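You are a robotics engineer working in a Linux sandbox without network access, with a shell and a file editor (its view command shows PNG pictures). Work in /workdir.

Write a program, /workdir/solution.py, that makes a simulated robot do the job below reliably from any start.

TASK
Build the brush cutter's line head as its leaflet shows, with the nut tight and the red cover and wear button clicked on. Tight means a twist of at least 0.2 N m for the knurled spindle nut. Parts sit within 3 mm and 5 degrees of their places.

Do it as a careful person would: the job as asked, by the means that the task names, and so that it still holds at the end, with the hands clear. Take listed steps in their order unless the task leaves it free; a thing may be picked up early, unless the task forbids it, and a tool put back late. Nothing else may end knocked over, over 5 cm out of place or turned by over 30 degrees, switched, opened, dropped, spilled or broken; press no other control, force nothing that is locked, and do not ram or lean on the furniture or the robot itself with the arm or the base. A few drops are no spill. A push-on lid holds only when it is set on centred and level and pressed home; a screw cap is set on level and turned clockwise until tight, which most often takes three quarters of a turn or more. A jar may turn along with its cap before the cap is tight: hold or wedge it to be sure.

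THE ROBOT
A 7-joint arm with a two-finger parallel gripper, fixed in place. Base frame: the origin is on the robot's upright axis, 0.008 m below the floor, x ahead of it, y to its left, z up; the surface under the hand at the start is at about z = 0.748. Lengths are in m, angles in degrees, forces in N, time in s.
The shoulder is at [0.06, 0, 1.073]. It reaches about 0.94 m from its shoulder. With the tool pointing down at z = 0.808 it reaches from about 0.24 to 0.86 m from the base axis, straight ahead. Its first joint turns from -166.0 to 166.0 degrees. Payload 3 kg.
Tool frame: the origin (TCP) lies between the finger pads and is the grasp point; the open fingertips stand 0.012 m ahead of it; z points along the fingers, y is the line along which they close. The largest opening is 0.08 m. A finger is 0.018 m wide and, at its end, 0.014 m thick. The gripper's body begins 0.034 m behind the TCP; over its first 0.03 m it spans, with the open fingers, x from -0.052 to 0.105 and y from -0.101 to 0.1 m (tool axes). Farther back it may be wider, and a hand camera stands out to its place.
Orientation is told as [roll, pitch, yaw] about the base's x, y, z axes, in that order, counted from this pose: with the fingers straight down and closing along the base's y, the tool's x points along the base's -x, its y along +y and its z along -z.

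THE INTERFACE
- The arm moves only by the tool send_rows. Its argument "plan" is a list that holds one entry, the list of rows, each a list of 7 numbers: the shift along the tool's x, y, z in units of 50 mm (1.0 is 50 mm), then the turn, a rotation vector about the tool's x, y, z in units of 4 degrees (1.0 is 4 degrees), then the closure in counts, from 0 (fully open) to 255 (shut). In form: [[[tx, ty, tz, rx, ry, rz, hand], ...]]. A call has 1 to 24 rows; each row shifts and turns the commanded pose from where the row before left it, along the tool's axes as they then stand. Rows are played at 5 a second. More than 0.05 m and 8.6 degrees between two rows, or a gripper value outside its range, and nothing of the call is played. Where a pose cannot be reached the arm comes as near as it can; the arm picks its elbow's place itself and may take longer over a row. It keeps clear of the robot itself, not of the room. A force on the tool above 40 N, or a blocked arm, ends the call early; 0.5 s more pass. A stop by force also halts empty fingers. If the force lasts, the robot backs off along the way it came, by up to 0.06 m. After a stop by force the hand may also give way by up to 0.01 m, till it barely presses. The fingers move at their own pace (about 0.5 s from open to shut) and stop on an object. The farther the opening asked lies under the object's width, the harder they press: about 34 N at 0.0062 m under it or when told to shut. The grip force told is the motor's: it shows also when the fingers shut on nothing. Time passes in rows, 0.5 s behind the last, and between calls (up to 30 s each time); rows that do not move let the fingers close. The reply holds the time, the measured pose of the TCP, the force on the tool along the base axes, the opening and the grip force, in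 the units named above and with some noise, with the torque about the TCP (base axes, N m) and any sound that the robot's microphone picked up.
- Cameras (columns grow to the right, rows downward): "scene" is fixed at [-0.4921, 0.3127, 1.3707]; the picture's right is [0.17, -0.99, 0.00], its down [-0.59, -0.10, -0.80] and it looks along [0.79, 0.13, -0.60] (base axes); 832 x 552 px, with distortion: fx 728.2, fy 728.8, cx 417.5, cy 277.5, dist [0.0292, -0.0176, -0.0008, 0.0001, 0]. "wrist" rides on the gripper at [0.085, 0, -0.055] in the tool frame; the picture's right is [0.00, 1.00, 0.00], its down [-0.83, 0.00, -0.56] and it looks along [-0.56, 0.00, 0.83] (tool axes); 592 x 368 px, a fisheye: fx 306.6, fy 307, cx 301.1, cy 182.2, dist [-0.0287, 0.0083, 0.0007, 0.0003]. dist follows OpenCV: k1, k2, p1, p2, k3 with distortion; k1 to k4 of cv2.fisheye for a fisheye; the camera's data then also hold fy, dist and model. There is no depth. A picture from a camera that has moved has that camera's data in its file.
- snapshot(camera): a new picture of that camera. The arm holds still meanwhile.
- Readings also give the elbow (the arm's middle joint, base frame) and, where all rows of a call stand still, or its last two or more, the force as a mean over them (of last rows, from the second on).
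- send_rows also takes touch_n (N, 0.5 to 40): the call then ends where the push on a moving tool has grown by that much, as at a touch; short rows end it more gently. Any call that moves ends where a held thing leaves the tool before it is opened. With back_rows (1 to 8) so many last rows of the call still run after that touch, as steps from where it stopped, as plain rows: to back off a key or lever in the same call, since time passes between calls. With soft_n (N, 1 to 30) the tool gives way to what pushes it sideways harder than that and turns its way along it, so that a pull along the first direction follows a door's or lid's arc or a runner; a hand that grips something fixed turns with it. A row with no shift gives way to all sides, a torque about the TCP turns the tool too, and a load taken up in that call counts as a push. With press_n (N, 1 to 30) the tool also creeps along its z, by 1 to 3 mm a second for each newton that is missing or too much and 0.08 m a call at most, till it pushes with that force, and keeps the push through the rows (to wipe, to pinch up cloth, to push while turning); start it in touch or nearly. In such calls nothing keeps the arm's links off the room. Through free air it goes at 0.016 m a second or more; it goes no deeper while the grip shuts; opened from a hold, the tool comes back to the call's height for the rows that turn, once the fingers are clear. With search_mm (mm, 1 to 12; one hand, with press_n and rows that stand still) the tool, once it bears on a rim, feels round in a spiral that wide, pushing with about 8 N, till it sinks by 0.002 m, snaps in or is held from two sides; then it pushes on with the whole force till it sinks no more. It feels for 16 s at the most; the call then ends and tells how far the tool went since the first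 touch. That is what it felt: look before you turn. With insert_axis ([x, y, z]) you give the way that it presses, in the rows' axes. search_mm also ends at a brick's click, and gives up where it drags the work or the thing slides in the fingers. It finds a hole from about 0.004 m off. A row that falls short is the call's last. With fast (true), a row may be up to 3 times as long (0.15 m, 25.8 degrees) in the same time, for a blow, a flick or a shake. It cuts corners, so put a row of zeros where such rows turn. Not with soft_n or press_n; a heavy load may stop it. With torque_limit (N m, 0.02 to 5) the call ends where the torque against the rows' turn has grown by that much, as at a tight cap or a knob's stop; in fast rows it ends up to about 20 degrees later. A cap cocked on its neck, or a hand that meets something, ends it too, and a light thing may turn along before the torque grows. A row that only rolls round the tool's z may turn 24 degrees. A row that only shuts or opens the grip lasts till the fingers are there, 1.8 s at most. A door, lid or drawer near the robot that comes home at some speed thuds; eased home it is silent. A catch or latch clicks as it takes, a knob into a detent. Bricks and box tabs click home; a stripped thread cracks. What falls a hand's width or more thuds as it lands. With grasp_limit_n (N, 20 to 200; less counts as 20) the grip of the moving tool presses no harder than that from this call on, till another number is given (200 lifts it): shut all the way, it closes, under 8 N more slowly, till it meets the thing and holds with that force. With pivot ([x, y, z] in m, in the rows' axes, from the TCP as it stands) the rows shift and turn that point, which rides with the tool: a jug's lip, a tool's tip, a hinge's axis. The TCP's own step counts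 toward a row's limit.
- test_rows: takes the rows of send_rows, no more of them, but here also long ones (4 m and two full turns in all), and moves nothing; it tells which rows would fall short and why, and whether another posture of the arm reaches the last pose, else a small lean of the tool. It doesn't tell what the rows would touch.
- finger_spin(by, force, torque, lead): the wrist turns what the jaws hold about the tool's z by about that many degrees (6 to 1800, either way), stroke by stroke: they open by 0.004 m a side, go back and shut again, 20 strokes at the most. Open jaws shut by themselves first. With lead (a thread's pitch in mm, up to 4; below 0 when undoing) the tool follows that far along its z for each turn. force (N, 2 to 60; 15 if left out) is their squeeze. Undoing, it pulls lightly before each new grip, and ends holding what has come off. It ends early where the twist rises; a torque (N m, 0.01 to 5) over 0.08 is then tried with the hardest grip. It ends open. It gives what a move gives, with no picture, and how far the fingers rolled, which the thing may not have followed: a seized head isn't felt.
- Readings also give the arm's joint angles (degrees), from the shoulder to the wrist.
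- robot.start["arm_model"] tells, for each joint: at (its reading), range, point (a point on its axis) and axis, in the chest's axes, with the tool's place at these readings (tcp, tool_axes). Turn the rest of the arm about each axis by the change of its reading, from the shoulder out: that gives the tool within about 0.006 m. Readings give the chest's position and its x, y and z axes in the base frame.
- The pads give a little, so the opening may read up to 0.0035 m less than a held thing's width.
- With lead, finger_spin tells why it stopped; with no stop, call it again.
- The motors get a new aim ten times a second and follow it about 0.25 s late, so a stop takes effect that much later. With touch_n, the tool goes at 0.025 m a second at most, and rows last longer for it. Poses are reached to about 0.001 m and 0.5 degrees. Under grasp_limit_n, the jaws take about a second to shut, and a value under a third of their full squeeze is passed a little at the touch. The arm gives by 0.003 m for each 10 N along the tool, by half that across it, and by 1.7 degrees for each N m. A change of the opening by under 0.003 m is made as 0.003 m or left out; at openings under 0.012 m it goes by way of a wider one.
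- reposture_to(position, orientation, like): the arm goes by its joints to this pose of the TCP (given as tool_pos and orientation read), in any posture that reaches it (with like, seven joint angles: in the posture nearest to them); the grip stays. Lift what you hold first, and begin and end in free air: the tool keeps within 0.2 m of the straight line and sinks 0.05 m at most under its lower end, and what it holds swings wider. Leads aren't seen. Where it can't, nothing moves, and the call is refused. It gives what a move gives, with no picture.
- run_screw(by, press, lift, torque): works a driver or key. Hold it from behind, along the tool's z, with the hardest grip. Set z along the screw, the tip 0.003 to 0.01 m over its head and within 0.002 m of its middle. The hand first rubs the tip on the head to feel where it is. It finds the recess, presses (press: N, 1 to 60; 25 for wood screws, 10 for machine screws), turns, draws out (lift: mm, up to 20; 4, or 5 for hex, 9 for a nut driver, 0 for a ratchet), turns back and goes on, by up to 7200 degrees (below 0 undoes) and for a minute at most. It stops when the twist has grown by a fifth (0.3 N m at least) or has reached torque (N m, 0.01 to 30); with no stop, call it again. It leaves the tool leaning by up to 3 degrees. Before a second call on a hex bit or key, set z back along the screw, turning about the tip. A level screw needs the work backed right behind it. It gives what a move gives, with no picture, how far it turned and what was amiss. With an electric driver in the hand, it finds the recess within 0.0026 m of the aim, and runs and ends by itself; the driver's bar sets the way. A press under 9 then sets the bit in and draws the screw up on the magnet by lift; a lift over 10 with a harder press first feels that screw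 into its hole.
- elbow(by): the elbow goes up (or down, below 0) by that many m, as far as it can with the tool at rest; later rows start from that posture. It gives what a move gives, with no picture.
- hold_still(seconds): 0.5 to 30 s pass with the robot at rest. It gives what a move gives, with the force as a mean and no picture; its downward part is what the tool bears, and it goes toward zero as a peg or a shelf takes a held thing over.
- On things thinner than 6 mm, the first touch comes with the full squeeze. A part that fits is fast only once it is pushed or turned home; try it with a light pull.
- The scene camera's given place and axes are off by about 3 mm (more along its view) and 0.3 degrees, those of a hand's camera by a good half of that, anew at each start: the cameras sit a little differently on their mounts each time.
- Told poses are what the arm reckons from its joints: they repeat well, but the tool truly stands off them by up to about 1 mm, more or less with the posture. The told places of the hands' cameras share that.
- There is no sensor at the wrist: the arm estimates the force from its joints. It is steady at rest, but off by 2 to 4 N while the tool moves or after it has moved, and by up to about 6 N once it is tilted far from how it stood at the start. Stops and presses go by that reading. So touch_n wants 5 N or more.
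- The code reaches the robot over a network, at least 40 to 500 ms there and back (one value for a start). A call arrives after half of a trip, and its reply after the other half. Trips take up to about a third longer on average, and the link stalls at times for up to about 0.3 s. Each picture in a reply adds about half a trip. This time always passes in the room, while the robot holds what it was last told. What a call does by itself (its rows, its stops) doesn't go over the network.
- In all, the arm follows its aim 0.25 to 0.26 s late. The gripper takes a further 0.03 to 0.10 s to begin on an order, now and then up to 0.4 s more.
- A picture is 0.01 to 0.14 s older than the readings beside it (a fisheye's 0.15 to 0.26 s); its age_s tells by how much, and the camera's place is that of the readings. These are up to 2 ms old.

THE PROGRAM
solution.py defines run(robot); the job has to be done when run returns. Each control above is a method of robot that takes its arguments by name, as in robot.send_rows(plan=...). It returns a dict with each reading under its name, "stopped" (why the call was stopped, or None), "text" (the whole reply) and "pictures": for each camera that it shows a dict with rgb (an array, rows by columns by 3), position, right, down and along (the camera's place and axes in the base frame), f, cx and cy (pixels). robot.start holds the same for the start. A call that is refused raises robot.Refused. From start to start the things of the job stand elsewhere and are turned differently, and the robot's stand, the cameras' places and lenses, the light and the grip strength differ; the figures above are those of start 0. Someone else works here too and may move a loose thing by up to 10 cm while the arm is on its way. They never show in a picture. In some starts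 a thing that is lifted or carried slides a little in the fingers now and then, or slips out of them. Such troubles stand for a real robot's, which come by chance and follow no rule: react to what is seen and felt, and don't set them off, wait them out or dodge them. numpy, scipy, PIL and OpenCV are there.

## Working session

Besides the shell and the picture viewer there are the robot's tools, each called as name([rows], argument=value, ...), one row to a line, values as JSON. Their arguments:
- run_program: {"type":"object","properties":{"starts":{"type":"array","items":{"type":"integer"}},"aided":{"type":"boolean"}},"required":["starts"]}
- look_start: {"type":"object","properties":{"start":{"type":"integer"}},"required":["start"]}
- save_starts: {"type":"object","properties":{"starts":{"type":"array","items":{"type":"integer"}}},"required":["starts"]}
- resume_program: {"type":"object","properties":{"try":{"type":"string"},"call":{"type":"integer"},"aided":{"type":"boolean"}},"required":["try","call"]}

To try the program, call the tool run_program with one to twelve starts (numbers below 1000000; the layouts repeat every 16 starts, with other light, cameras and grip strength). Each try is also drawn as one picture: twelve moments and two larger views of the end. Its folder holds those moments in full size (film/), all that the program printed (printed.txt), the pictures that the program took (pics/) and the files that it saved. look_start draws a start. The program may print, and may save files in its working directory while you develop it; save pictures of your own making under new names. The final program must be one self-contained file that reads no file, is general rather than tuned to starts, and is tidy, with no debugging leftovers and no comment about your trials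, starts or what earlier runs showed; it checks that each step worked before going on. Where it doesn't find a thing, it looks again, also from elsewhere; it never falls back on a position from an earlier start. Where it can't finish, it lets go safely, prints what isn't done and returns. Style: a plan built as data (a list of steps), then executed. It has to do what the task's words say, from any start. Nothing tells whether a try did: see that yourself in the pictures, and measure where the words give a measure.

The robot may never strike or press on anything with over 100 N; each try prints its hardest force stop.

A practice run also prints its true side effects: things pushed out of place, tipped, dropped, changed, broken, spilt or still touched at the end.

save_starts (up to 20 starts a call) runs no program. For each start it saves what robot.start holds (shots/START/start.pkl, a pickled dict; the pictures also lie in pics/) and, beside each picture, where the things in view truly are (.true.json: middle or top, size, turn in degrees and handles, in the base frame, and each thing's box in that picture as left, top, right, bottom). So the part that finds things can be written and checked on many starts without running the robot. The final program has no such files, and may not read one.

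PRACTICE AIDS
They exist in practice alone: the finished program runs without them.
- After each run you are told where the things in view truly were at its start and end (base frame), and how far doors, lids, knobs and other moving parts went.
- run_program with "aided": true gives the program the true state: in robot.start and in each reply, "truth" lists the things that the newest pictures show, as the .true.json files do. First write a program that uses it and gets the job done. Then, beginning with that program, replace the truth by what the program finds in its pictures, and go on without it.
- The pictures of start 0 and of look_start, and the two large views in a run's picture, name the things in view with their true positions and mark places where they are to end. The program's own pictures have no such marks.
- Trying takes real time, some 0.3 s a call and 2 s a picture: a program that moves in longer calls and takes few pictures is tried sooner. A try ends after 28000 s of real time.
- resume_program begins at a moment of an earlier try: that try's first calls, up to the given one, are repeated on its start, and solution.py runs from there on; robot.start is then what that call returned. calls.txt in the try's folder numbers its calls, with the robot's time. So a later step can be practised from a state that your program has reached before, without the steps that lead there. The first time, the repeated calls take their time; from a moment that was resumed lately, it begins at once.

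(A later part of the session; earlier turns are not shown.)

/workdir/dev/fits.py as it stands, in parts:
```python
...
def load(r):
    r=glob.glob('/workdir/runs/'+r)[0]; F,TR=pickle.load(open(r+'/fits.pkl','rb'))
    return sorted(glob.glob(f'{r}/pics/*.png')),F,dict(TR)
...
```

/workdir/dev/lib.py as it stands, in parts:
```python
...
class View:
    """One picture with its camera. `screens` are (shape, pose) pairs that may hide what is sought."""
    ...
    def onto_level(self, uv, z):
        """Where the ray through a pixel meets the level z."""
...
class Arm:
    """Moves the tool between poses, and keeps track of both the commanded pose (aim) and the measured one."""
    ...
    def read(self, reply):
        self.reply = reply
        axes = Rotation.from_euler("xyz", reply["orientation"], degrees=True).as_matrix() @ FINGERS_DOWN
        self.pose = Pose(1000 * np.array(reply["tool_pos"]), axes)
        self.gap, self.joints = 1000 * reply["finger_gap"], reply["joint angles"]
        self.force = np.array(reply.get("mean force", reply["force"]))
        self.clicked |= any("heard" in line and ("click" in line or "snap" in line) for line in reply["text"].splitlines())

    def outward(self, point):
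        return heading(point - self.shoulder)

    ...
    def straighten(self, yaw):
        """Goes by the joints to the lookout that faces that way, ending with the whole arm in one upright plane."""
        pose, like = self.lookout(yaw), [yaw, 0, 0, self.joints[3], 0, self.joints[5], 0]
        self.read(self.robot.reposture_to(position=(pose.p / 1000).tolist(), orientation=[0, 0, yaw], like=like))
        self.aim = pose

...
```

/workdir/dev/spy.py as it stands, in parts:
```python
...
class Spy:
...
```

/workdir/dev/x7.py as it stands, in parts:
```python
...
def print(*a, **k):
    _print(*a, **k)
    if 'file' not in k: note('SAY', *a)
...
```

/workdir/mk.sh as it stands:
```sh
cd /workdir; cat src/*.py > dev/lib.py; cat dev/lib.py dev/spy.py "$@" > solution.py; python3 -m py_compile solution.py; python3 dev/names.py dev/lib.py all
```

```bash
cd /workdir; cat src/70_hand.py; cat src/50_room.py
```

```text
# ---------------------------------------------------------------- taking and carrying

HOVER = 55.0
CARRYING_HEIGHT = 44.0
MOST_STRAIN = 12.0
LEANS = (0, -12, 12, -22, 22, -30, 30, -38, 38, -48)
FARTHEST_LEANS = (33, -48)


@dataclass
class Grasp:
    """A tool pose in which the fingers, coming down with that opening, shut on something that wide.

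    `askew` is the angle by which the pads miss being parallel to the faces that they meet. The middle between
    them stays `short` of the thing's and lies `aside` of it.
    """
    tool: Pose
    width: float
    lean: float = 0.0
    askew: float = 0.0
    short: float = 0.0
    aside: float = 0.0
    opening: float = WIDEST
    cost: float = np.inf

    def drawn_back(self, short):
        return replace(self, tool=self.tool.shifted(-short * unit(self.tool.R[:, 2] * (1, 1, 0))), short=short)

    def moved_aside(self, share):
        """The grasp off centre by that share of what the open fingers allow; one of them then pushes the thing to the other."""
        aside = share * ((WIDEST - self.width) / 2 - 1.5)
        return replace(self, tool=self.tool @ Pose((0, aside, 0)), aside=abs(aside))


def grasps(part, pose, lean, rise=0.0, from_foot=None, yaw_step=10):
    """The ways to shut the fingers on the part as it lies, with the tool at that lean and that much higher than usual.

    A tipped part is taken at its middle, or else that far from its foot.
    """
    shape, a = part.shape, np.radians(abs(lean))
    over_tips = FINGERTIP * np.cos(a) + 9 * np.sin(a) + rise
    if not pose.tipped and shape is HOUSING:
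        return [Grasp(pose @ Pose.upright((0, 0, 0), side + by) @ Pose((0, 47.2, part.tips + over_tips), tool_axes(yaw, lean)), part.width, lean)
                for side in (0, 180) for by in range(-45, 46, 15) for yaw in (0, 180)]
    if not pose.tipped:
        frame, corners = pose @ Pose(UP * (part.tips + over_tips)), shape is EYELET
    else:
        point = pose.apply((from_foot or shape.height / 2) * UP)
        point[2] = max(point[2] + 3, shape.lowest(pose) + 1.5 + over_tips)
        frame, corners = Pose.upright(point, heading(pose.R[:, 2])), pose.tilt < 165
    outline, options = frame.local(pose.apply(shape.rims)), []
    for yaw in range(0, 360, yaw_step):
        axes = tool_axes(yaw, lean)
        width = np.ptp(outline @ axes[:, 1]) if corners or pose.tipped else part.width
        options.append(Grasp(frame @ Pose(R=axes), width, lean, corners * abs(wrap(yaw, 90))))
    return options


def leaning_grasps(part, pose, leans, rise, shares, yaw_step=10):
    return (grasp.moved_aside(share) for lean in leans for grasp in grasps(part, pose, lean, rise, yaw_step=yaw_step)
            for share in shares if grasp.width < WIDEST - 3)


def righted(part, pose, grasp):
    """The part's axes once the tool that holds it has swung over to lean the other way.

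    An upturned button needs the widest swing, since it stays on its edge only if it is set down nearly plumb.
    """
    swing = 87 if is_upturned_button(part, pose) else np.ptp(FARTHEST_LEANS)
    return turn(grasp.tool.R[:, 1] * np.sign(grasp.lean) * swing) @ pose.R


def is_upturned_button(part, pose):
    return part.shape is BUTTON and pose.tilt > 165


def righting_grasps(part, pose):
    """Grasps from which one swing turns a tipped part a good deal toward upright."""
    return [grasp.drawn_back(4 * is_upturned_button(part, pose)) for lean in FARTHEST_LEANS for grasp in grasps(part, pose, lean, from_foot=17.5)
            if not grasp.askew and Pose(R=righted(part, pose, grasp)).tilt < max(pose.tilt - 60, 25)]


def squared(pose, tool):
    """The pose of a standing part with flat sides once the pads have turned it parallel to themselves."""
    return Pose(pose.p, turn(UP * wrap(heading(tool.R[:, 1]) - pose.yaw, 90)) @ pose.R)


def settled(part, pose):
    """How a part comes to rest when it is let go in that pose."""
    shape, axes = part.shape, pose.R
    tilt = min((Pose(R=turn(lie)).tilt for lie in (STANDING, *part.lies)), key=lambda tilt: abs(tilt - pose.tilt))
    hinge = unit(np.cross(UP, axes[:, 2]))
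    return shape.resting(np.array([*shape.middle(pose)[:2], shape.lowest(pose)]), turn(hinge * (tilt - pose.tilt)) @ axes)


def ranked(options):
    """The options that are possible at all, the cheapest first."""
    return sorted((option for option in options if np.isfinite(option.cost)), key=lambda option: option.cost)


def least_cost(options):
    return options[0].cost if options else np.inf


@dataclass
class Hold:
    """A part in the fingers, with its pose in the tool's frame and the offset at which the camera sees it there."""
    part: Part
    pose: Pose
    bias: np.ndarray


class Handler(Scout):
    """Picks parts up, keeps track of how they sit in the fingers, and puts them down."""

    def __init__(self, robot):
        super().__init__(robot)
        self.hold = None
        self.failed_grasps = []

    def rated(self, grasp, without=None, plays=(16, 10, 6)):
        """The grasp with its best opening and its cost, which is infinite where the hand cannot come down to it."""
        arm, tool, options = self.arm, grasp.tool, [replace(grasp, cost=np.inf)]
        way = [tool, tool.shifted(20 * UP), self.within_reach(tool.shifted(HOVER * UP))]
        if all(arm.reaches(pose, MOST_STRAIN) for pose in way) and arm.wrist_points(tool)[:, 2].min() > self.bench.level + 10:
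            failures = sum(length(tool.p - other.p) < 15 and length(tool.R - other.R) < 0.6 for other in self.failed_grasps)
            effort = abs(arm.twist(tool)) / 10 + 3 * arm.strain(tool) + abs(grasp.lean)
            risk = 2 * grasp.askew + 5 * grasp.short + 2 * grasp.aside + 60 * failures
            for play in plays:
                opening = min(grasp.width + 2 * grasp.aside + play, WIDEST)
                room = self.room_along(way, hand_points(opening), without)
                cost = effort + risk + 2 * max(0, 15 - room) + 8 * max(0, 5 - room) + 1.2 * (plays[0] - play)
                options.append(replace(grasp, opening=opening, cost=cost if room > 2 and failures < 2 else np.inf))
                if room > 15 or room < -4:
                    break
        return min(options, key=lambda option: option.cost)

    def seatings(self, part, held, seat):
        """Tool poses, at hovering height over the seat, from which the part held that way can go down on it."""
        tools = [seat.shifted(HOVER * UP) @ Pose.upright((0, 0, 0), yaw) @ held.inverse() for yaw in range(0, 360, 180 if part.shape.keyed else 10)]
        return ranked(self.rated(Grasp(tool, part.width), part, plays=(6,)) for tool in tools)

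    def useful_grasps(self, part, pose, seat):
        """Grasps with which a standing part can be fitted, or a tipped one can be turned toward upright."""
        if pose.tipped:
            return ranked(self.rated(grasp, part) for grasp in righting_grasps(part, pose))
        options = ranked(self.rated(grasp, part) for grasp in grasps(part, pose, 0) if abs(grasp.width - part.width) < 1 and pose.tilt < 3)
        for grasp in options if part.shape.keyed else ():
            grasp.cost += 2 * least_cost(self.seatings(part, grasp.tool.inverse() @ pose, seat))
        return ranked(options)

    def first_in_reach(self, options):
        return next((grasp for grasp in options[:12] if self.arm.can_follow(grasp.tool.shifted(20 * UP), grasp.tool)), None)

    def any_grasp(self, part, pose):
        """The best grasp of the plainest kind that the hand can get to."""
        for shares in ((0,), (-1, -0.5, 0.5, 1)):
            for options in (leaning_grasps(part, pose, LEANS, 0, shares), leaning_grasps(part, pose, LEANS, 4, shares),
                            self.stretched_grasps(part, pose, shares)):
                grasp = self.first_in_reach(ranked(self.rated(grasp, part) for grasp in options))
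                if grasp:
                    return grasp
        raise Trouble("the fingers cannot get at it")

    def stretched_grasps(self, part, pose, shares):
        """Grasps at the arm's full stretch, in which only the pads' front edges get at the part."""
        has_brim = part.shape in (SPOOL, COVER)
        rise = -0.5 if has_brim or pose.tipped else max(0.5 - part.tips, -3.5)
        for grasp in leaning_grasps(part, pose, range(-30, -44, -2), rise, shares, yaw_step=3):
            if -25 < self.arm.spare_reach(grasp.tool) < 25:
                options = map(grasp.drawn_back, np.arange(0, 10 + grasp.width / 5, 0.5))
                yield from islice((option for option in options if self.arm.reaches(option.tool)), 1)

    def fetch(self, part, seat):
        """Takes the part as its fitting needs; if it cannot be taken so, it is first moved or stood up."""
        for _ in range(8):
            pose = self.locate(part)
            grasp = not pose.tipped and self.first_in_reach(self.useful_grasps(part, pose, seat))
            if not grasp:
                self.lay_ready(part, seat)
            elif self.take(part, grasp):
                return
        raise Trouble("it could not be taken the right way")

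    def lay_ready(self, part, seat):
        """Moves the part to a free spot; a tipped one is turned toward upright on the way, if it can be."""
        pose = self.bench.loose[part]
        righting = pose.tipped and self.first_in_reach(self.useful_grasps(part, pose, seat))
        if self.take(part, righting or self.any_grasp(part, pose)):
            self.put_down(righted(part, pose, righting) if righting else settled(part, pose).R, seat)

    def take(self, part, grasp):
        """Shuts the fingers on the part. Returns False if a look shows that the grasp has to be planned anew."""
        arm, bench, shape = self.arm, self.bench, part.shape
        planned = bench.loose[part]
        arm.opening = grasp.opening
        self.failed_grasps.append(grasp.tool)
        self.travel(self.within_reach(grasp.tool.shifted(HOVER * UP)))
        self.failed_grasps.pop()
        turns = range(-30, 31, 6) if planned.tipped else range(-90, 90, 6)
        score, pose = fit_near(shape, planned, [self.snapshot(bench.screens(part))], grid(8, 0.5), ON_BENCH, turns)
        bench.loose[part], bench.last_seen[part] = pose, planned.p
        if part.margin(score, pose) < 0:
            del bench.loose[part]
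            return False
        if length(pose.p - planned.p) > 4 or length(turn_of(pose.R @ planned.R.T)) > 10:
            return False
        tool = pose @ planned.inverse() @ grasp.tool
        clear = pose.apply(shape.rims)[:, 2].max() + FINGERTIP + 8 - tool.p[2]
        self.failed_grasps.append(tool)
        if arm.move(tool.shifted(clear * UP)):
            arm.feel(-clear * UP, force=8, step=3)
        if length(arm.pose.p - tool.p) > 2.5:
            raise Trouble("the fingers did not get round it")
        arm.open_to(0)
        if abs(arm.gap - grasp.width) > (11 if pose.tipped or grasp.askew else 2.5) or arm.gap < 2:
            raise Trouble("the fingers did not get hold of it")
        del bench.loose[part]
        held = arm.pose.inverse() @ (squared(pose, arm.pose) if grasp.askew and not pose.tipped else pose)
        if shape is not HOUSING:
            held.p[1] -= shape.middle(held)[1]
        self.hold, self.load = Hold(part, held, np.zeros(6)), held.apply(shape.rims[::4])
        score, self.hold.bias = self.slip_in(self.snapshot(bench.screens()))
        if shape is EYELET and not pose.tipped and part.margin(score, pose) < 0:
            self.let_go(grasp.opening, HOVER)
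            return False
        self.failed_grasps.clear()
        return True

    def slip_in(self, view):
        """How well the picture shows the held part, and how far from where it should be, as a nudge in the tool's axes."""
        tool, held, shape = self.arm.pose, self.hold.pose, self.hold.part.shape
        pose = sweep(shape, [tool @ held], [view], stacked(grid(0.7, 0.35), np.arange(-12, 2, 0.3)), 1.0)[1]
        pose = refine(shape, pose, [view], (0.1, 1, 3, FIXED, 0.3, FIXED), tool.R)
        seen = tool.inverse() @ pose
        return match(shape, pose, [view]), np.r_[seen.p - held.p, turn_of(seen.R @ held.R.T)] - self.hold.bias

    def check_hold(self):
        """Looks whether the part has slid in the fingers, and allows for it."""
        slip = self.slip_in(self.snapshot())[1]
        if abs(slip[2]) > 1.2:
            self.hold.pose = self.hold.pose.nudged(slip)

    def clearest_bend(self, start, end, radius):
        """The place by way of which a thing gets from start to end with the least beneath it."""
        bends = np.vstack([self.bench.inner_places(), (start + end) / 2])
        tracks = np.concatenate([np.linspace(start, bends, 25), np.linspace(bends, end, 25)])
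        tracks[..., 2] = self.bench.level + 3
        room = self.bench.distances(tracks.reshape(-1, 3)).reshape(tracks.shape[:2]) - radius
        strides = np.linalg.norm(np.diff(tracks, axis=0), axis=2)
        return bends[(strides * (1 + 5 * np.clip(1 - room[1:] / 25, 0, 1.5))).sum(axis=0).argmin()]

    def carry(self, target):
        """Takes the held part to the target: low over the free bench at first, and up only near the gear head."""
        arm, bench, held, shape = self.arm, self.bench, self.hold.pose, self.hold.part.shape
        body = np.vstack([hand_points(arm.gap), self.load])
        first, last = (tool.shifted(UP * (bench.level + CARRYING_HEIGHT - shape.lowest(tool @ held))) for tool in (arm.aim, target))
        start, end = (shape.middle(tool @ held) for tool in (first, last))
        bend = last.shifted((self.clearest_bend(start, end, shape.radius) - end) * (1, 1, 0))
        wanted = min(4, self.room_along([first], body) - 1)

        def is_clear(tool):
            off_spindle = length((shape.middle(tool @ held) - bench.head.p)[:2]) - shape.radius
            return arm.reaches(tool, MOST_STRAIN) and self.room_along([tool], body) > wanted and (off_spindle > 65 or length(end - bench.head.p) > 100)

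        if first.p[2] > arm.aim.p[2] and wanted > 0:
            arm.move(self.within_reach(first), step=12)
            if arm.play(list(takewhile(is_clear, arm.way([bend, last], 22)))):
                raise Trouble("the arm met something on its way")
        self.travel(target)

    def free_spots(self, part):
        """Places in easy reach and away from the gear head where there is room to put the part down; the best first."""
        bench, spots = self.bench, self.bench.inner_places()
        spots = spots[np.linalg.norm(spots - bench.head.p, axis=1) > 165]
        room = bench.distances(spots + 3 * UP) - part.shape.radius
        reach = np.linalg.norm((spots - self.arm.shoulder)[:, :2], axis=1)
        cost = 3 * np.maximum(45 - room, 0) + np.maximum(np.abs(reach - 570) - 110, 0) + np.linalg.norm(spots - self.arm.pose.p, axis=1) / 20
        return [spots[i] for i in np.argsort(cost)[:60] if room[i] > 8]

    def put_down(self, axes, seat=None):
        """Puts the held part on a free spot, tilted as the axes say; with a seat, so that it can be taken usefully."""
        arm, part = self.arm, self.hold.part
        shape, to_tool = part.shape, self.hold.pose.inverse()
        for spot in self.free_spots(part):
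            poses = [shape.resting(spot, turn(UP * yaw) @ axes) for yaw in range(0, 360, 20)]
            options = ranked(self.rated(Grasp(pose @ to_tool, arm.gap)) for pose in poses)
            for option in options if seat and (shape is EYELET or axes[2, 2] < 0.8) else ():
                option.cost += least_cost(self.useful_grasps(part, settled(part, option.tool @ self.hold.pose), seat))
            release = self.first_in_reach(ranked(options))
            if release:
                break
        else:
            raise Trouble("there is no room to put it down")
        pose = release.tool @ self.hold.pose
        self.carry(release.tool.shifted(CARRYING_HEIGHT * UP))
        self.lower_to(release.tool)
        self.let_go(release.opening, 30)
        self.bench.loose[part] = settled(part, pose)

    def lower_to(self, tool):
        """Lowers the held part until it meets the bench, which it should with the tool in about that pose."""
        arm = self.arm
        for force in (6, 8, 10):
            if not arm.feel(min(tool.p[2] + 14 - arm.aim.p[2], 0) * UP, force, step=4):
                arm.feel((tool.p[2] - 5 - arm.aim.p[2]) * UP, force - 1, step=1)
            if arm.pose.p[2] < tool.p[2] + 8:
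                return
        self.failed_grasps.append(tool)
        raise Trouble("the hand is held up over the bench")

    def forget_hold(self):
        if self.hold:
            self.bench.last_seen[self.hold.part] = self.hold.part.shape.middle(self.arm.pose @ self.hold.pose)
        self.hold, self.load = None, NO_POINTS

    def let_go(self, opening, rise):
        self.forget_hold()
        self.arm.open_to(opening)
        self.arm.move(self.within_reach(self.arm.aim.shifted(rise * UP)), step=15)


# ---------------------------------------------------------------- the bench

WORK_AREA = ((-400, -280), (450, 320))
WALL_BEHIND = 380.0


def box_distance(points, low, high):
    beyond = np.maximum(np.array(low) - points, points - np.array(high))
    return np.linalg.norm(np.maximum(beyond, 0), axis=-1) + np.minimum(beyond.max(axis=-1), 0)


def ring_distance(points, middle, inner, outer, top):
    radial = np.linalg.norm(points[:, :2] - middle[:2], axis=1)
    return box_distance(np.c_[radial, points[:, 2]], (inner, 0), (outer, top))


def part_distance(points, shape, pose):
    """Distances to the upright cylinder round a part; the standing housing counts as hollow."""
    outline, middle = pose.apply(shape.rims), shape.middle(pose)
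    radius, top = np.linalg.norm((outline - middle)[:, :2], axis=1).max(), outline[:, 2].max()
    if shape is HOUSING and pose.tilt < 5:
        return np.minimum(ring_distance(points, middle, radius - 3, radius, top), ring_distance(points, middle, -radius, radius, pose.p[2]))
    return ring_distance(points, middle, -radius, radius, top)


class Bench:
    """What is known of the things on the bench, and how much room they leave."""

    def __init__(self):
        self.head = None
        self.leaflet = None
        self.loose, self.fitted, self.last_seen = {}, {}, {}
        self.forget_layout()

    def forget_layout(self):
        """Forgets what lies on the bench top, but not what sits on the gear head."""
        self.loose = {part: pose for part, pose in self.loose.items() if part.shape.lowest(pose) > self.level + 20}
        self.clutter = KDTree(np.zeros((0, 2)))

    @property
    def level(self):
        return self.head.p[2]

    def in_work_area(self, point):
        return box_distance(self.head.local(point)[:2], *WORK_AREA) < 0

    def inner_places(self):
        """A grid of places in front of the leaflet, well within the area on which the parts are laid out."""
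        return self.head.apply(lattice(range(-240, 241, 20), range(-160, 81, 20), 0))

    def parts(self, without=None):
        return [(part.shape, pose) for part, pose in (self.loose | self.fitted).items() if part is not without]

    def screens(self, without=None):
        """What may hide a part from the camera."""
        return [(GEAR_HEAD, self.head), (LEAFLET, self.leaflet), *self.parts(without)]

    def known_distances(self, points, without=None):
        """How far each point is from the nearest of leaflet, wall behind it, gear head and parts."""
        on_head = self.head.local(points)
        stand = self.leaflet @ LEAFLET_SLOPE.inverse()
        distances = [np.maximum(box_distance(stand.local(points), (-210, 0, -50), (210, 195, 262)), self.leaflet.local(points)[:, 2]) - 5,
                     WALL_BEHIND - on_head[:, 1],
                     box_distance(on_head, (-56, -41, 0), (56, 99, 6)),
                     box_distance(np.abs(on_head - (0, 28.6, 0)), (40, 54, 0), (50, 64, 11)),
                     box_distance(on_head, (-25, 0, 0), (25, 102, 47)),
                     ring_distance(points, self.head.p, -25, 25, self.level + 50),
                     ring_distance(points, self.head.p, -8, 8, self.level + GEAR_HEAD.height)]
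        distances += [part_distance(points, shape, pose) for shape, pose in self.parts(without)]
        return np.min(distances, axis=0)

    def distances(self, points, without=None):
        """How far each point is from the nearest thing of any kind."""
        beside = np.minimum(self.clutter.query(points[:, :2])[0], 999)
        return np.minimum(self.known_distances(points, without), box_distance(np.c_[beside, points[:, 2] - self.level], (-3, 0), (3, 40)))

    def room(self, points, without=None):
        return float(self.distances(points, without).min())

    def note_clutter(self, places):
        """Keeps those of the places that no known thing accounts for, to stay clear of them."""
        self.clutter = KDTree(np.vstack([self.clutter.data, places[self.distances(places + 3 * UP) > 25, :2]]))

    def note_part(self, part, pose):
        """Keeps a part that was found, in place of the clutter that it may have been taken for."""
        places = self.clutter.data
        self.clutter = KDTree(places[np.linalg.norm(places - part.shape.middle(pose)[:2], axis=1) > part.shape.radius + 25])
        self.loose[part] = pose
```

```bash
cd /workdir; cat runs/062_start393040/log.txt | cut -c1-500; cat runs/062_start43/log.txt | cut -c1-500; cat runs/062_start3081/log.txt | cut -c1-400; cat runs/056_start393040/log.txt | cut -c1-500 | head -30
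```

```text
SAY Trying to straighten the arm: it found no way there; nothing moved.
#1 1s  plan=1 [-153.8, 368.3, 1114.6] [0.0, 0.0, 0.0] F [0.0, -0.1, -0.1] Tz -0.01 g 80.1 0 J [55, -42, 53, 134, 34, 77, 92]
#2 2s  plan=4 [-153.6, 367.7, 1159.0] [0.0, 0.0, 0.1] F [-0.2, -0.3, 0.1] Tz 0.11 g 80.1 0 J [55, -43, 50, 129, 32, 83, 92]
SAY Trying to straighten the arm: it found no way there; nothing moved.
#3 3s  plan=1 [-153.7, 367.8, 1158.9] [0.0, 0.0, 0.1] F [0.2, -0.2, 0.1] Tz 0.11 g 80.1 0 J [55, -43, 50, 129, 32, 83, 92]
#4 4s  plan=4 [-153.7, 367.7, 1204.3] [0.0, 0.0, 0.1] F [0.9, 1.1, -0.1] Tz -0.1 g 80.1 0 J [54, -42, 48, 122, 30, 89, 93]
Traceback (most recent call last):
  File "solution.py", line 1772, in run
    try: _run(Spy(robot))
         ~~~~^^^^^^^^^^^^
  File "solution.py", line 1778, in _run
    for st in build_plan()[:2]: carry_out(f, st)
                                ~~~~~~~~~^^^^^^^
  File "solution.py", line 1680, in carry_out
    attempt(fitter, FIND_PARTS)
    ~~~~~~~^^^^^^^^^^^^^^^^^^^^
  File "solution.py", line 1669, in attempt
    step.action(fitter, *step.arguments)
    ~~~~~~~~~~~^^^^^^^^^^^^^^^^^^^^^^^^^
  File "solution.py", line 1069, in survey
    chart = self.chart_bench()
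  File "solution.py", line 1055, in chart_bench
    views = [self.look_at(bench.head.apply((x, y, 0)), 290, screens=bench.screens()) for x, y in SURVEY_POINTS]
                          ^^^^^^^^^^^^^^^^
AttributeError: 'NoneType' object has no attribute 'apply'

SAY CRASH
SAY Trying to straighten the arm: it found no way there; nothing moved.
#1 1s  plan=1 [-165.7, 375.1, 1122.0] [0.0, 0.1, 0.0] F [0.3, 0.2, 0.1] Tz 0.01 g 80.0 0 J [62, -35, 50, 132, 27, 74, 98]
#2 2s  plan=4 [-165.8, 374.9, 1166.8] [0.0, 0.1, 0.0] F [-0.4, 1.4, -1.5] Tz 0.21 g 80.0 0 J [62, -35, 47, 126, 26, 81, 99]
SAY Trying to straighten the arm: it found no way there; nothing moved.
#3 3s  plan=1 [-165.8, 375.0, 1166.9] [0.0, 0.1, 0.0] F [-0.3, 1.6, -1.5] Tz 0.21 g 80.0 0 J [62, -35, 47, 126, 26, 81, 99]
#4 4s  plan=4 [-165.6, 375.0, 1212.2] [0.0, 0.1, 0.0] F [-1.0, 1.7, 0.1] Tz 0.02 g 80.0 0 J [61, -35, 45, 120, 24, 87, 99]
Traceback (most recent call last):
  File "solution.py", line 1772, in run
    try: _run(Spy(robot))
         ~~~~^^^^^^^^^^^^
  File "solution.py", line 1778, in _run
    for st in build_plan()[:2]: carry_out(f, st)
                                ~~~~~~~~~^^^^^^^
  File "solution.py", line 1680, in carry_out
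    attempt(fitter, FIND_PARTS)
    ~~~~~~~^^^^^^^^^^^^^^^^^^^^
  File "solution.py", line 1669, in attempt
    step.action(fitter, *step.arguments)
    ~~~~~~~~~~~^^^^^^^^^^^^^^^^^^^^^^^^^
  File "solution.py", line 1069, in survey
    chart = self.chart_bench()
  File "solution.py", line 1055, in chart_bench
    views = [self.look_at(bench.head.apply((x, y, 0)), 290, screens=bench.screens()) for x, y in SURVEY_POINTS]
                          ^^^^^^^^^^^^^^^^
AttributeError: 'NoneType' object has no attribute 'apply'

SAY CRASH
#1 3s reposture_to position=[0.060000000000000026, 0.42, 1.093] orientation=[0, 0, 90.0] like=[90.0, 0, 0, 121.9, 0, 63.1, 0] [59.9, 419.9, 1092.9] [0.1, 0.0, 90.1] F [-1.4, -0.4, 1.2] Tz 0.09 g 80.0 0 J [88, -23, 2, 140, 1, 64, -1]
UNWIND [87.5, -23.2, 2.3, 139.5, 1.1, 63.7, -1.0]
SAY [87.5, -23.2, 2.3, 139.5, 1.1, 63.7, -1.0] [-0.1 -0.1 -0.1]
#2 8s  plan=12 [282.2, 533.7, 935.5] [0.2, 0.0, 67.6] F [-1.1, -0.4, 2.0] Tz 0.13 g 80.0 0 J [76, 15, -9, 120, 4, 45, -3]
#3 pic 1
SAY [75.9, 15.1, -8.8, 120.3, 3.5, 44.9, -2.6]
#1 8s  plan=14 [-75.1, 397.6, 1173.0] [-0.2, 0.1, 108.7] F [-0.5, -0.8, 0.4] Tz 0.07 g 80.1 0 J [4, -86, 49, 122, 62, 121, -56]
#2 9s  plan=4 [-93.3, 455.4, 1093.4] [-0.2, 0.2, 108.7] F [1.2, -1.4, -0.6] Tz -0.01 g 80.1 0 J [7, -83, 63, 122, 68, 109, -50]
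#3 10s  plan=3 [-112.0, 512.1, 1093.7] [0.0, -0.4, 108.7] F [-0.2, -1.2, 0.8] Tz -0.07 g 80.1 0 J [0, -80, 66, 112, 72, 108, -46]
#4 11s  plan=3 [-126.4, 553.8, 1093.1] [0.1, 0.3, 108.1] F [2.1, -1.1, 0.7] Tz -0.08 g 80.1 0 J [-7, -78, 69, 102, 74, 108, -42] out of reach, approached as far as the arm can: row 2 (row 2: the arm would meet the robot's body; short by 0.015 m and 0.0 degrees)
#5 12s elbow by=0.2 [-126.7, 553.5, 1093.0] [0.2, 0.2, 108.2] F [1.9, -1.0, 0.6] Tz -0.06 g 80.1 0 J [-7, -78, 69, 102, 74, 108, -42] out of reach, approached as far as the arm can: row 1
```

```bash
cd /workdir; cat > dev/x20.py <<'E'
def run(robot):
    s=Spy(robot); a=Arm(s); a.opening=a.gap; print(a.joints, a.outward(a.pose.p), robot.start['elbow'])
    def tr(name,f):
        try: f(); print(name,'ok',a.joints,a.pose.p.round(1), a.reply['elbow']); return True
        except robot.Refused as e: print(name,'refused',e)
    for k in range(3):
        tr('elbow',lambda: a.read(s.elbow(by=0.15)))
    out=a.outward(a.pose.p)
    for y in (out, 90, 70):
        tr('straighten %d'%y, lambda: a.straighten(float(y)))
E
sh mk.sh dev/x20.py
```

```text
unused local seat in press_home
```

run_program(starts=[393040,43])

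```text
start 393040: the program ran to its end; ended at 3 s after 6 calls; force stops 0; side effects: none; picture: runs/063_start393040/film.png
truly, at the start (base frame, m): grass cup middle [0.237, 0.379, 0.74], turned 17.0 degrees; drive plate middle [-0.03, 0.656, 0.74], turned 68.0 degrees; spool housing middle [0.019, 0.451, 0.752], turned 132.0 degrees; line eyelet middle [0.388, 0.59, 0.744], turned 94.0 degrees; line eyelet middle [0.095, 0.751, 0.744], turned -101.0 degrees; bump spring middle [0.432, 0.426, 0.745], turned -51.0 degrees; wound line spool middle [0.354, 0.468, 0.753], turned -177.0 degrees; bump knob middle [0.53, 0.341, 0.748], turned 105.0 degrees; knurled spindle nut middle [0.146, 0.406, 0.745], turned -153.0 degrees; spool cover middle [0.499, 0.516, 0.744], turned -31.0 degrees; wear button middle [0.098, 0.597, 0.742], turned -59.0 degrees
truly, at the end (base frame, m): grass cup middle [0.237, 0.379, 0.74], turned 17.0 degrees; drive plate middle [-0.03, 0.656, 0.74], turned 68.0 degrees; spool housing middle [0.019, 0.451, 0.752], turned 132.0 degrees; line eyelet middle [0.388, 0.59, 0.744], turned 94.0 degrees; line eyelet middle [0.095, 0.751, 0.744], turned -101.0 degrees; bump spring middle [0.432, 0.426, 0.745], turned -51.0 degrees; wound line spool middle [0.354, 0.468, 0.753], turned -177.0 degrees; bump knob middle [0.53, 0.341, 0.748], turned 105.0 degrees; knurled spindle nut middle [0.146, 0.406, 0.745], turned -153.0 degrees; spool cover middle [0.499, 0.516, 0.744], turned -31.0 degrees; wear button middle [0.098, 0.597, 0.742], turned -59.0 degrees
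[55.3, -42.5, 53.2, 134.0, 33.7, 77.3, 91.5] 120.14701474277408 [-0.095, -0.1079, 1.3392]
elbow ok [60.7, -38.3, 49.9, 134.5, 29.4, 74.7, 95.1] [-154.   368.2 1114.5] [-0.0701, -0.104, 1.354]
elbow ok [60.7, -38.3, 49.9, 134.5, 29.4, 74.7, 95.1] [-154.   368.2 1114.7] [-0.0712, -0.1041, 1.3541]
elbow ok [60.7, -38.3, 49.9, 134.5, 29.4, 74.7, 95.1] [-154.   368.2 1114.6] [-0.0712, -0.1041, 1.3541]
straighten 120 refused it found no way there; nothing moved
straighten 90 refused it found no way there; nothing moved
straighten 70 refused it found no way there; nothing moved

start 43: the program ran to its end; ended at 3 s after 6 calls; force stops 0; side effects: none; picture: runs/063_start43/film.png
truly, at the start (base frame, m): grass cup middle [0.126, 0.637, 0.748], turned -66.0 degrees; drive plate middle [-0.015, 0.721, 0.748], turned -175.0 degrees; spool housing middle [0.093, 0.477, 0.76], turned -26.0 degrees; line eyelet middle [0.239, 0.461, 0.751], turned -93.0 degrees; line eyelet middle [0.044, 0.771, 0.751], turned 128.0 degrees; bump spring middle [0.37, 0.498, 0.752], turned -51.0 degrees; wound line spool middle [0.452, 0.627, 0.761], turned 119.0 degrees; bump knob middle [0.405, 0.39, 0.756], turned -128.0 degrees; knurled spindle nut middle [0.083, 0.38, 0.753], turned 27.0 degrees; spool cover middle [0.525, 0.5, 0.752], turned -173.0 degrees; wear button middle [0.324, 0.41, 0.749], turned 124.0 degrees
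truly, at the end (base frame, m): grass cup middle [0.126, 0.637, 0.748], turned -66.0 degrees; drive plate middle [-0.015, 0.721, 0.748], turned -175.0 degrees; spool housing middle [0.093, 0.477, 0.76], turned -26.0 degrees; line eyelet middle [0.239, 0.461, 0.751], turned -93.0 degrees; line eyelet middle [0.044, 0.771, 0.751], turned 128.0 degrees; bump spring middle [0.37, 0.498, 0.752], turned -51.0 degrees; wound line spool middle [0.452, 0.627, 0.761], turned 119.0 degrees; bump knob middle [0.405, 0.39, 0.756], turned -128.0 degrees; knurled spindle nut middle [0.083, 0.38, 0.753], turned 27.0 degrees; spool cover middle [0.525, 0.5, 0.752], turned -173.0 degrees; wear button middle [0.324, 0.41, 0.749], turned 124.0 degrees
[62.4, -34.8, 49.5, 131.9, 26.9, 74.2, 98.4] 121.04004913613534 [-0.0589, -0.0918, 1.3632]
elbow ok [62.3, -34.8, 49.5, 131.9, 26.9, 74.2, 98.4] [-165.7  375.1 1122. ] [-0.0589, -0.0918, 1.3632]
elbow ok [62.4, -34.8, 49.5, 131.9, 26.9, 74.2, 98.4] [-165.7  375.1 1122. ] [-0.0589, -0.0918, 1.3632]
elbow ok [62.3, -34.8, 49.5, 131.9, 26.9, 74.2, 98.4] [-165.7  375.1 1122. ] [-0.0589, -0.0918, 1.3632]
straighten 121 refused it found no way there; nothing moved
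straighten 90 refused it found no way there; nothing moved
straighten 70 refused it found no way there; nothing moved
```

```bash
cd /workdir; cat runs/063_start393040/log.txt | cut -c1-400; ls runs/063_start393040 runs/063_start393040/film; cat runs/055_start393040/log.txt | cut -c1-420 | head -12
```

```text
#1 1s elbow by=0.15 [-154.0, 368.2, 1114.5] [0.0, 0.0, 0.1] F [-0.4, 0.6, 0.2] Tz -0.05 g 80.1 0 J [61, -38, 50, 134, 29, 75, 95] out of reach, approached as far as the arm can: row 1
#2 2s elbow by=0.15 [-154.0, 368.2, 1114.7] [0.0, 0.0, 0.1] F [-0.3, 0.4, 0.0] Tz -0.06 g 80.1 0 J [61, -38, 50, 134, 29, 75, 95] out of reach, approached as far as the arm can: row 1
#3 3s elbow by=0.15 [-154.0, 368.2, 1114.6] [0.0, 0.0, 0.1] F [-0.2, 0.4, -0.2] Tz -0.06 g 80.1 0 J [61, -38, 50, 134, 29, 75, 95] out of reach, approached as far as the arm can: row 1
runs/063_start393040:
calls.txt
film
film.png
log.txt
pics
printed.txt
solution.py

runs/063_start393040/film:
00_0s.png
01_0s.png
02_0s.png
03_0s.png
04_0s.png
05_0s.png
06_3s.png
07_3s.png
08_3s.png
09_3s.png
10_3s.png
11_3s.png
#1 4s  plan=13 [-65.8, 373.4, 1114.4] [0.0, 0.2, 16.3] F [-1.4, -0.1, -0.6] Tz 0.03 g 80.1 0 J [26, -72, 56, 136, 53, 98, 45] out of reach, approached as far as the arm can: row 3 (row 3: the arm would meet the robot's body; short by 0.023 m and 4.0 degrees)
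SAY Trying to measure the gear head: it found no way there; nothing moved.
#2 5s  plan=1 [-66.2, 373.4, 1114.4] [-0.1, 0.1, 16.2] F [-1.3, -0.1, -0.7] Tz 0.05 g 80.1 0 J [26, -72, 56, 136, 53, 98, 46]
#3 6s  plan=4 [-66.5, 373.0, 1160.0] [0.0, -0.1, 16.3] F [-0.9, -0.6, -0.7] Tz -0.26 g 80.1 0 J [14, -82, 50, 129, 56, 114, 39]
#4 7s  plan=11 [-66.6, 373.0, 1159.9] [0.0, -0.1, 16.3] F [-0.8, -0.4, -0.7] Tz -0.27 g 80.1 0 J [14, -82, 50, 129, 56, 114, 39] out of reach, approached as far as the arm can: row 1 (row 1: the arm would meet the robot's body; short by 0.04 m and 7.0 degrees)
SAY Trying to measure the gear head: it found no way there; nothing moved.
#5 8s  plan=1 [-66.6, 373.0, 1159.9] [0.0, -0.1, 16.3] F [-0.9, -0.6, -0.9] Tz -0.28 g 80.1 0 J [14, -82, 50, 129, 56, 114, 39]
#6 10s  plan=4 [-66.7, 373.1, 1204.5] [0.1, -0.1, 16.3] F [0.4, 0.3, -0.7] Tz -0.08 g 80.1 0 J [-1, -90, 42, 120, 61, 130, 31]
SAY Not done: measure the gear head, find the parts, fit the grass cup, fit the drive plate, fit the spool housing, fit the spindle nut, check the housing under the tight nut, fit the first eyelet, fit the second eyelet, fit the bump spring, fit the line spool, fit the bump knob, fit the spool cover, fit the wear button.
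```

View /workdir/runs/063_start393040/film.png

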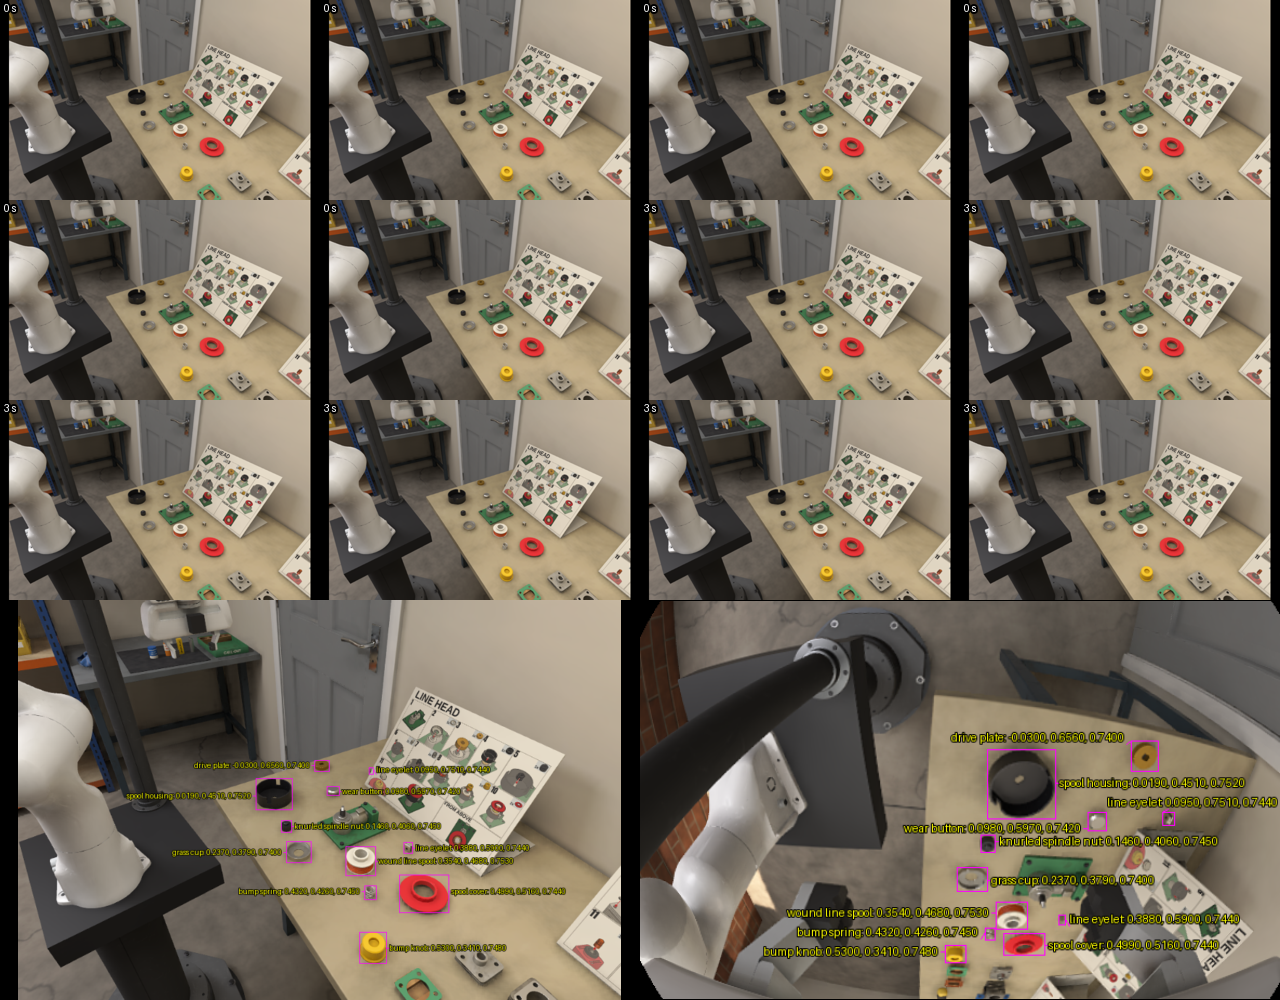

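```bash
cd /workdir; sed -n 1,70p src/20_vision.py; cat dev/util.py | head -40; ls shots | tr '\n' ' '
```

```text
# ---------------------------------------------------------------- seeing

def sample(image, uv):
    """Bilinear values of an image at pixel positions of any array shape."""
    grid = uv.reshape(-1, uv.shape[-2], 2).astype(np.float32)
    values = cv2.remap(image, grid, None, cv2.INTER_LINEAR, borderMode=cv2.BORDER_REPLICATE)
    return values.reshape(uv.shape[:-1] + image.shape[2:])


def unscreened(points, eye, screens):
    """Which of the points none of the (shape, pose) pairs hides from the eye."""
    free = np.ones(len(points), bool)
    for screen, place in screens:
        free &= ~screen.hides(place.local(points), place.local(eye))
    return free


class View:
    """One picture with its camera. `screens` are (shape, pose) pairs that may hide what is sought."""

    def __init__(self, picture, mount=None, screens=()):
        self.picture, self.screens = picture, list(screens)
        self.rgb = np.ascontiguousarray(picture["rgb"], np.uint8)
        axes = np.array([picture["right"], picture["down"], picture["along"]], float).T
        self.told = Pose(1000 * np.array(picture["position"]), Rotation.from_matrix(axes).as_matrix())
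        self.remount(np.zeros(6) if mount is None else mount)
        r, g, b = cv2.split(np.log(cv2.GaussianBlur(self.rgb.astype(np.float32), (0, 0), 0.7) + 25))
        self.tone = cv2.merge([(r + g + b) / 3, 1.2 * (r - b), 1.2 * (g - (r + b) / 2)])
        self.fields = {}

    def remount(self, mount):
        self.pose = self.told @ Pose().nudged(mount)

    def project(self, points, pose=None):
        q = (pose or self.pose).local(points)
        lens, k = self.picture, self.picture["dist"]
        x, y, z = q[..., 0], q[..., 1], q[..., 2]
        if lens["model"] == "fisheye":
            r = np.hypot(x, y) + 1e-9
            angle = np.arctan2(r, z)
            scale = angle * np.polyval([k[3], k[2], k[1], k[0], 1], angle * angle) / r
            u, v = x * scale, y * scale
        else:
            x, y = np.clip(x / np.maximum(z, 1), -1, 1), np.clip(y / np.maximum(z, 1), -1, 1)
            r2 = x * x + y * y
            scale = np.polyval([k[4], k[1], k[0], 1], r2)
            u = x * scale + 2 * k[2] * x * y + k[3] * (r2 + 2 * x * x)
            v = y * scale + 2 * k[3] * x * y + k[2] * (r2 + 2 * y * y)
        return np.stack([lens["cx"] + lens["f"] * u, lens["cy"] + lens["fy"] * v], axis=-1)

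    def onto_level(self, uv, z):
        """Where the ray through a pixel meets the level z."""
        lens = self.picture
        matrix = np.array([[lens["f"], 0, lens["cx"]], [0, lens["fy"], lens["cy"]], [0, 0, 1]])
        undistort = cv2.fisheye.undistortPoints if lens["model"] == "fisheye" else cv2.undistortPoints
        flat = undistort(np.array([[uv]], float), matrix, np.array(lens["dist"], float))
        ray = self.pose.R @ np.append(flat.ravel(), 1)
        return self.pose.p + ray * (z - self.pose.p[2]) / min(ray[2], -1e-3)

    def shows(self, uv, margin=4):
        rows, columns = self.rgb.shape[:2]
        u, v = uv[..., 0], uv[..., 1]
        inside = (u > margin) & (v > margin) & (u < columns - 1 - margin) & (v < rows - 1 - margin)
        if self.picture["model"] == "fisheye":
            inside &= np.hypot(u - self.picture["cx"], v - self.picture["cy"]) < 0.51 * columns
        return inside

    def sees(self, points):
        return self.shows(self.project(points), 10) & unscreened(points, self.pose.p, self.screens)

import sys,pickle,json,glob,time; sys.path.insert(0,'/workdir/dev')
from lib import *
np.set_printoptions(precision=2,suppress=True,linewidth=170)
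SH={'grass cup':CUP,'drive plate':PLATE,'spool housing':HOUSING,'line eyelet':EYELET,'bump spring':SPRING,'wound line spool':SPOOL,'bump knob':KNOB,'knurled spindle nut':NUT,'spool cover':COVER,'wear button':BUTTON,'head':GEAR_HEAD}
def overlay(view,shape,pose,size=360,pad=1.25,text='',dots=True):
    pts,uv,n=view.edges(shape,pose)
    al=view.project(pose.apply(shape.points))
    c=(al.max(0)+al.min(0))/2; h=(al.max(0)-al.min(0)).max()/2*pad; s=size/2/h
    M=np.array([[-s,0,size/2+s*c[0]],[0,-s,size/2+s*c[1]]])
    if view.picture['model']!='fisheye': M=np.array([[s,0,size/2-s*c[0]],[0,s,size/2-s*c[1]]])
    im=cv2.warpAffine(view.rgb[...,::-1].copy(),M,(size,size),flags=cv2.INTER_CUBIC)
    im=(255*(im/255)**.7).astype('uint8')
    if dots:
      for q in uv@M[:,:2].T+M[:,2]: cv2.circle(im,(int(q[0]*16),int(q[1]*16)),12,(255,255,0),-1,cv2.LINE_AA,4)
    cv2.putText(im,text,(3,14),0,.45,(0,0,255),1,cv2.LINE_AA)
    return im
def montage(T,n,path='/workdir/pics/a.png'):
    T=list(T)+[np.zeros_like(T[0])]*(-len(T)%n)
    cv2.imwrite(path,np.vstack([np.hstack(T[i:i+n]) for i in range(0,len(T),n)]))
def joint(items,mount,reaches=(8,6,4,3,2,2,2),ms=(2,2,2,.2,.2,.2)):
    # items: [shape,pose,views]
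    for reach in reaches:
        A=[];b=[];w=[];n=len(items)
        for i,(s,p,V) in enumerate(items):
            for v in V:
                v.remount(mount); r,o,ww=edge_equations(s,p,v,reach)
                a=np.zeros((len(o),6*n+6)); a[:,6*i:6*i+6]=r[:,:6]; a[:,-6:]=r[:,6:]; A.append(a);b.append(o);w.append(ww)
        x=robust_solve(np.vstack(A),np.concatenate(b),np.concatenate(w),reach,[10,10,10,1e-3,1e-3,5]*n+list(ms),np.r_[np.zeros(6*n),mount])
        mount=mount+x[-6:]
        for i,it in enumerate(items): it[1]=it[1].nudged(x[6*i:6*i+6])
    for s,p,V in items:
        for v in V: v.remount(mount)
    return mount
def dims(s,obs,reach=2.5):
    # obs: list of (pose, view); per-edge outward and height offsets
    for pi,pr in enumerate(s.prisms):
        for z,word in ((pr.z0,'foot'),(pr.z1,'top'),(None,'side')):
            if word not in pr.edges: continue
            A=[];b=[];w=[]
            for p,v in obs:
0 1 10 11 110 12 126 13 14 142 15 158 16 17 174 18 19 190 2 20 206 21 22 222 23 238 24 25 254 26 27 28 29 3 30 3000 3001 3002 3003 3004 3005 3006 3007 3008 3009 3010 3011 3012 3013 3014 3015 3016 3017 3018 3019 3020 3021 3022 3023 3024 3025 3026 3027 3028 3029 3030 3031 3032 3033 3034 3035 3036 3037 3038 3039 3040 3041 3042 3043 3044 3045 3046 3047 3048 3049 3050 3051 3052 3053 3054 3055 3056 3057 3058 3059 3060 3061 3062 3063 3064 3065 3067 3069 3072 3074 3080 3081 3083 3085 3088 3090 3096 3097 3099 31 3101 32 33 34 35 36 37 38 39 393040 4 40 41 42 43 44 45 46 47 5 50 51 58 6 60 62 63 7 78 8 9 94 
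```

```bash
cd /workdir/dev; cat > t43.py <<'E'
from util import *
T=[]
for n in (393040,43,3081,0):
    s=pickle.load(open(f'../shots/{n}/start.pkl','rb'))
    a=s['pictures']['scene']['rgb'][...,::-1]; b=s['pictures']['wrist']['rgb'][...,::-1]
    T.append(np.hstack([cv2.resize(a,(555,368)),b]))
    print(n,s['tool_pos'],s['joint angles'],s['pictures']['scene']['position'])
cv2.imwrite('../pics/a.png',np.vstack(T))
s=pickle.load(open(f'../shots/393040/start.pkl','rb'))
V=View(s['pictures']['scene']); W=View(s['pictures']['wrist'])
for z in (720,740,760): print(V.onto_level((172,283),z),W.onto_level((166,63),z))
E
python3 t43.py
```

```text
393040 [-0.1539, 0.3682, 1.1146] [55.3, -42.5, 53.2, 134.0, 33.7, 77.3, 91.5] [0.81 0.   1.4 ]
43 [-0.1658, 0.375, 1.122] [62.4, -34.8, 49.5, 131.9, 26.9, 74.2, 98.4] [0.98 0.03 1.79]
3081 [-0.0465, 0.5147, 1.0787] [28.6, -12.4, 69.7, 121.9, 13.1, 63.1, 91.9] [0.87 0.08 1.47]
0 [0.0834, 0.5086, 1.1182] [66.7, -9.0, 19.6, 121.2, 3.2, 67.3, 84.8] [-0.49  0.31  1.37]
[-187.58  153.35  720.  ] [-158.13  158.5   720.  ]
[-158.31  148.95  740.  ] [-161.76  167.9   740.  ]
[-129.04  144.55  760.  ] [-165.4   177.29  760.  ]
```

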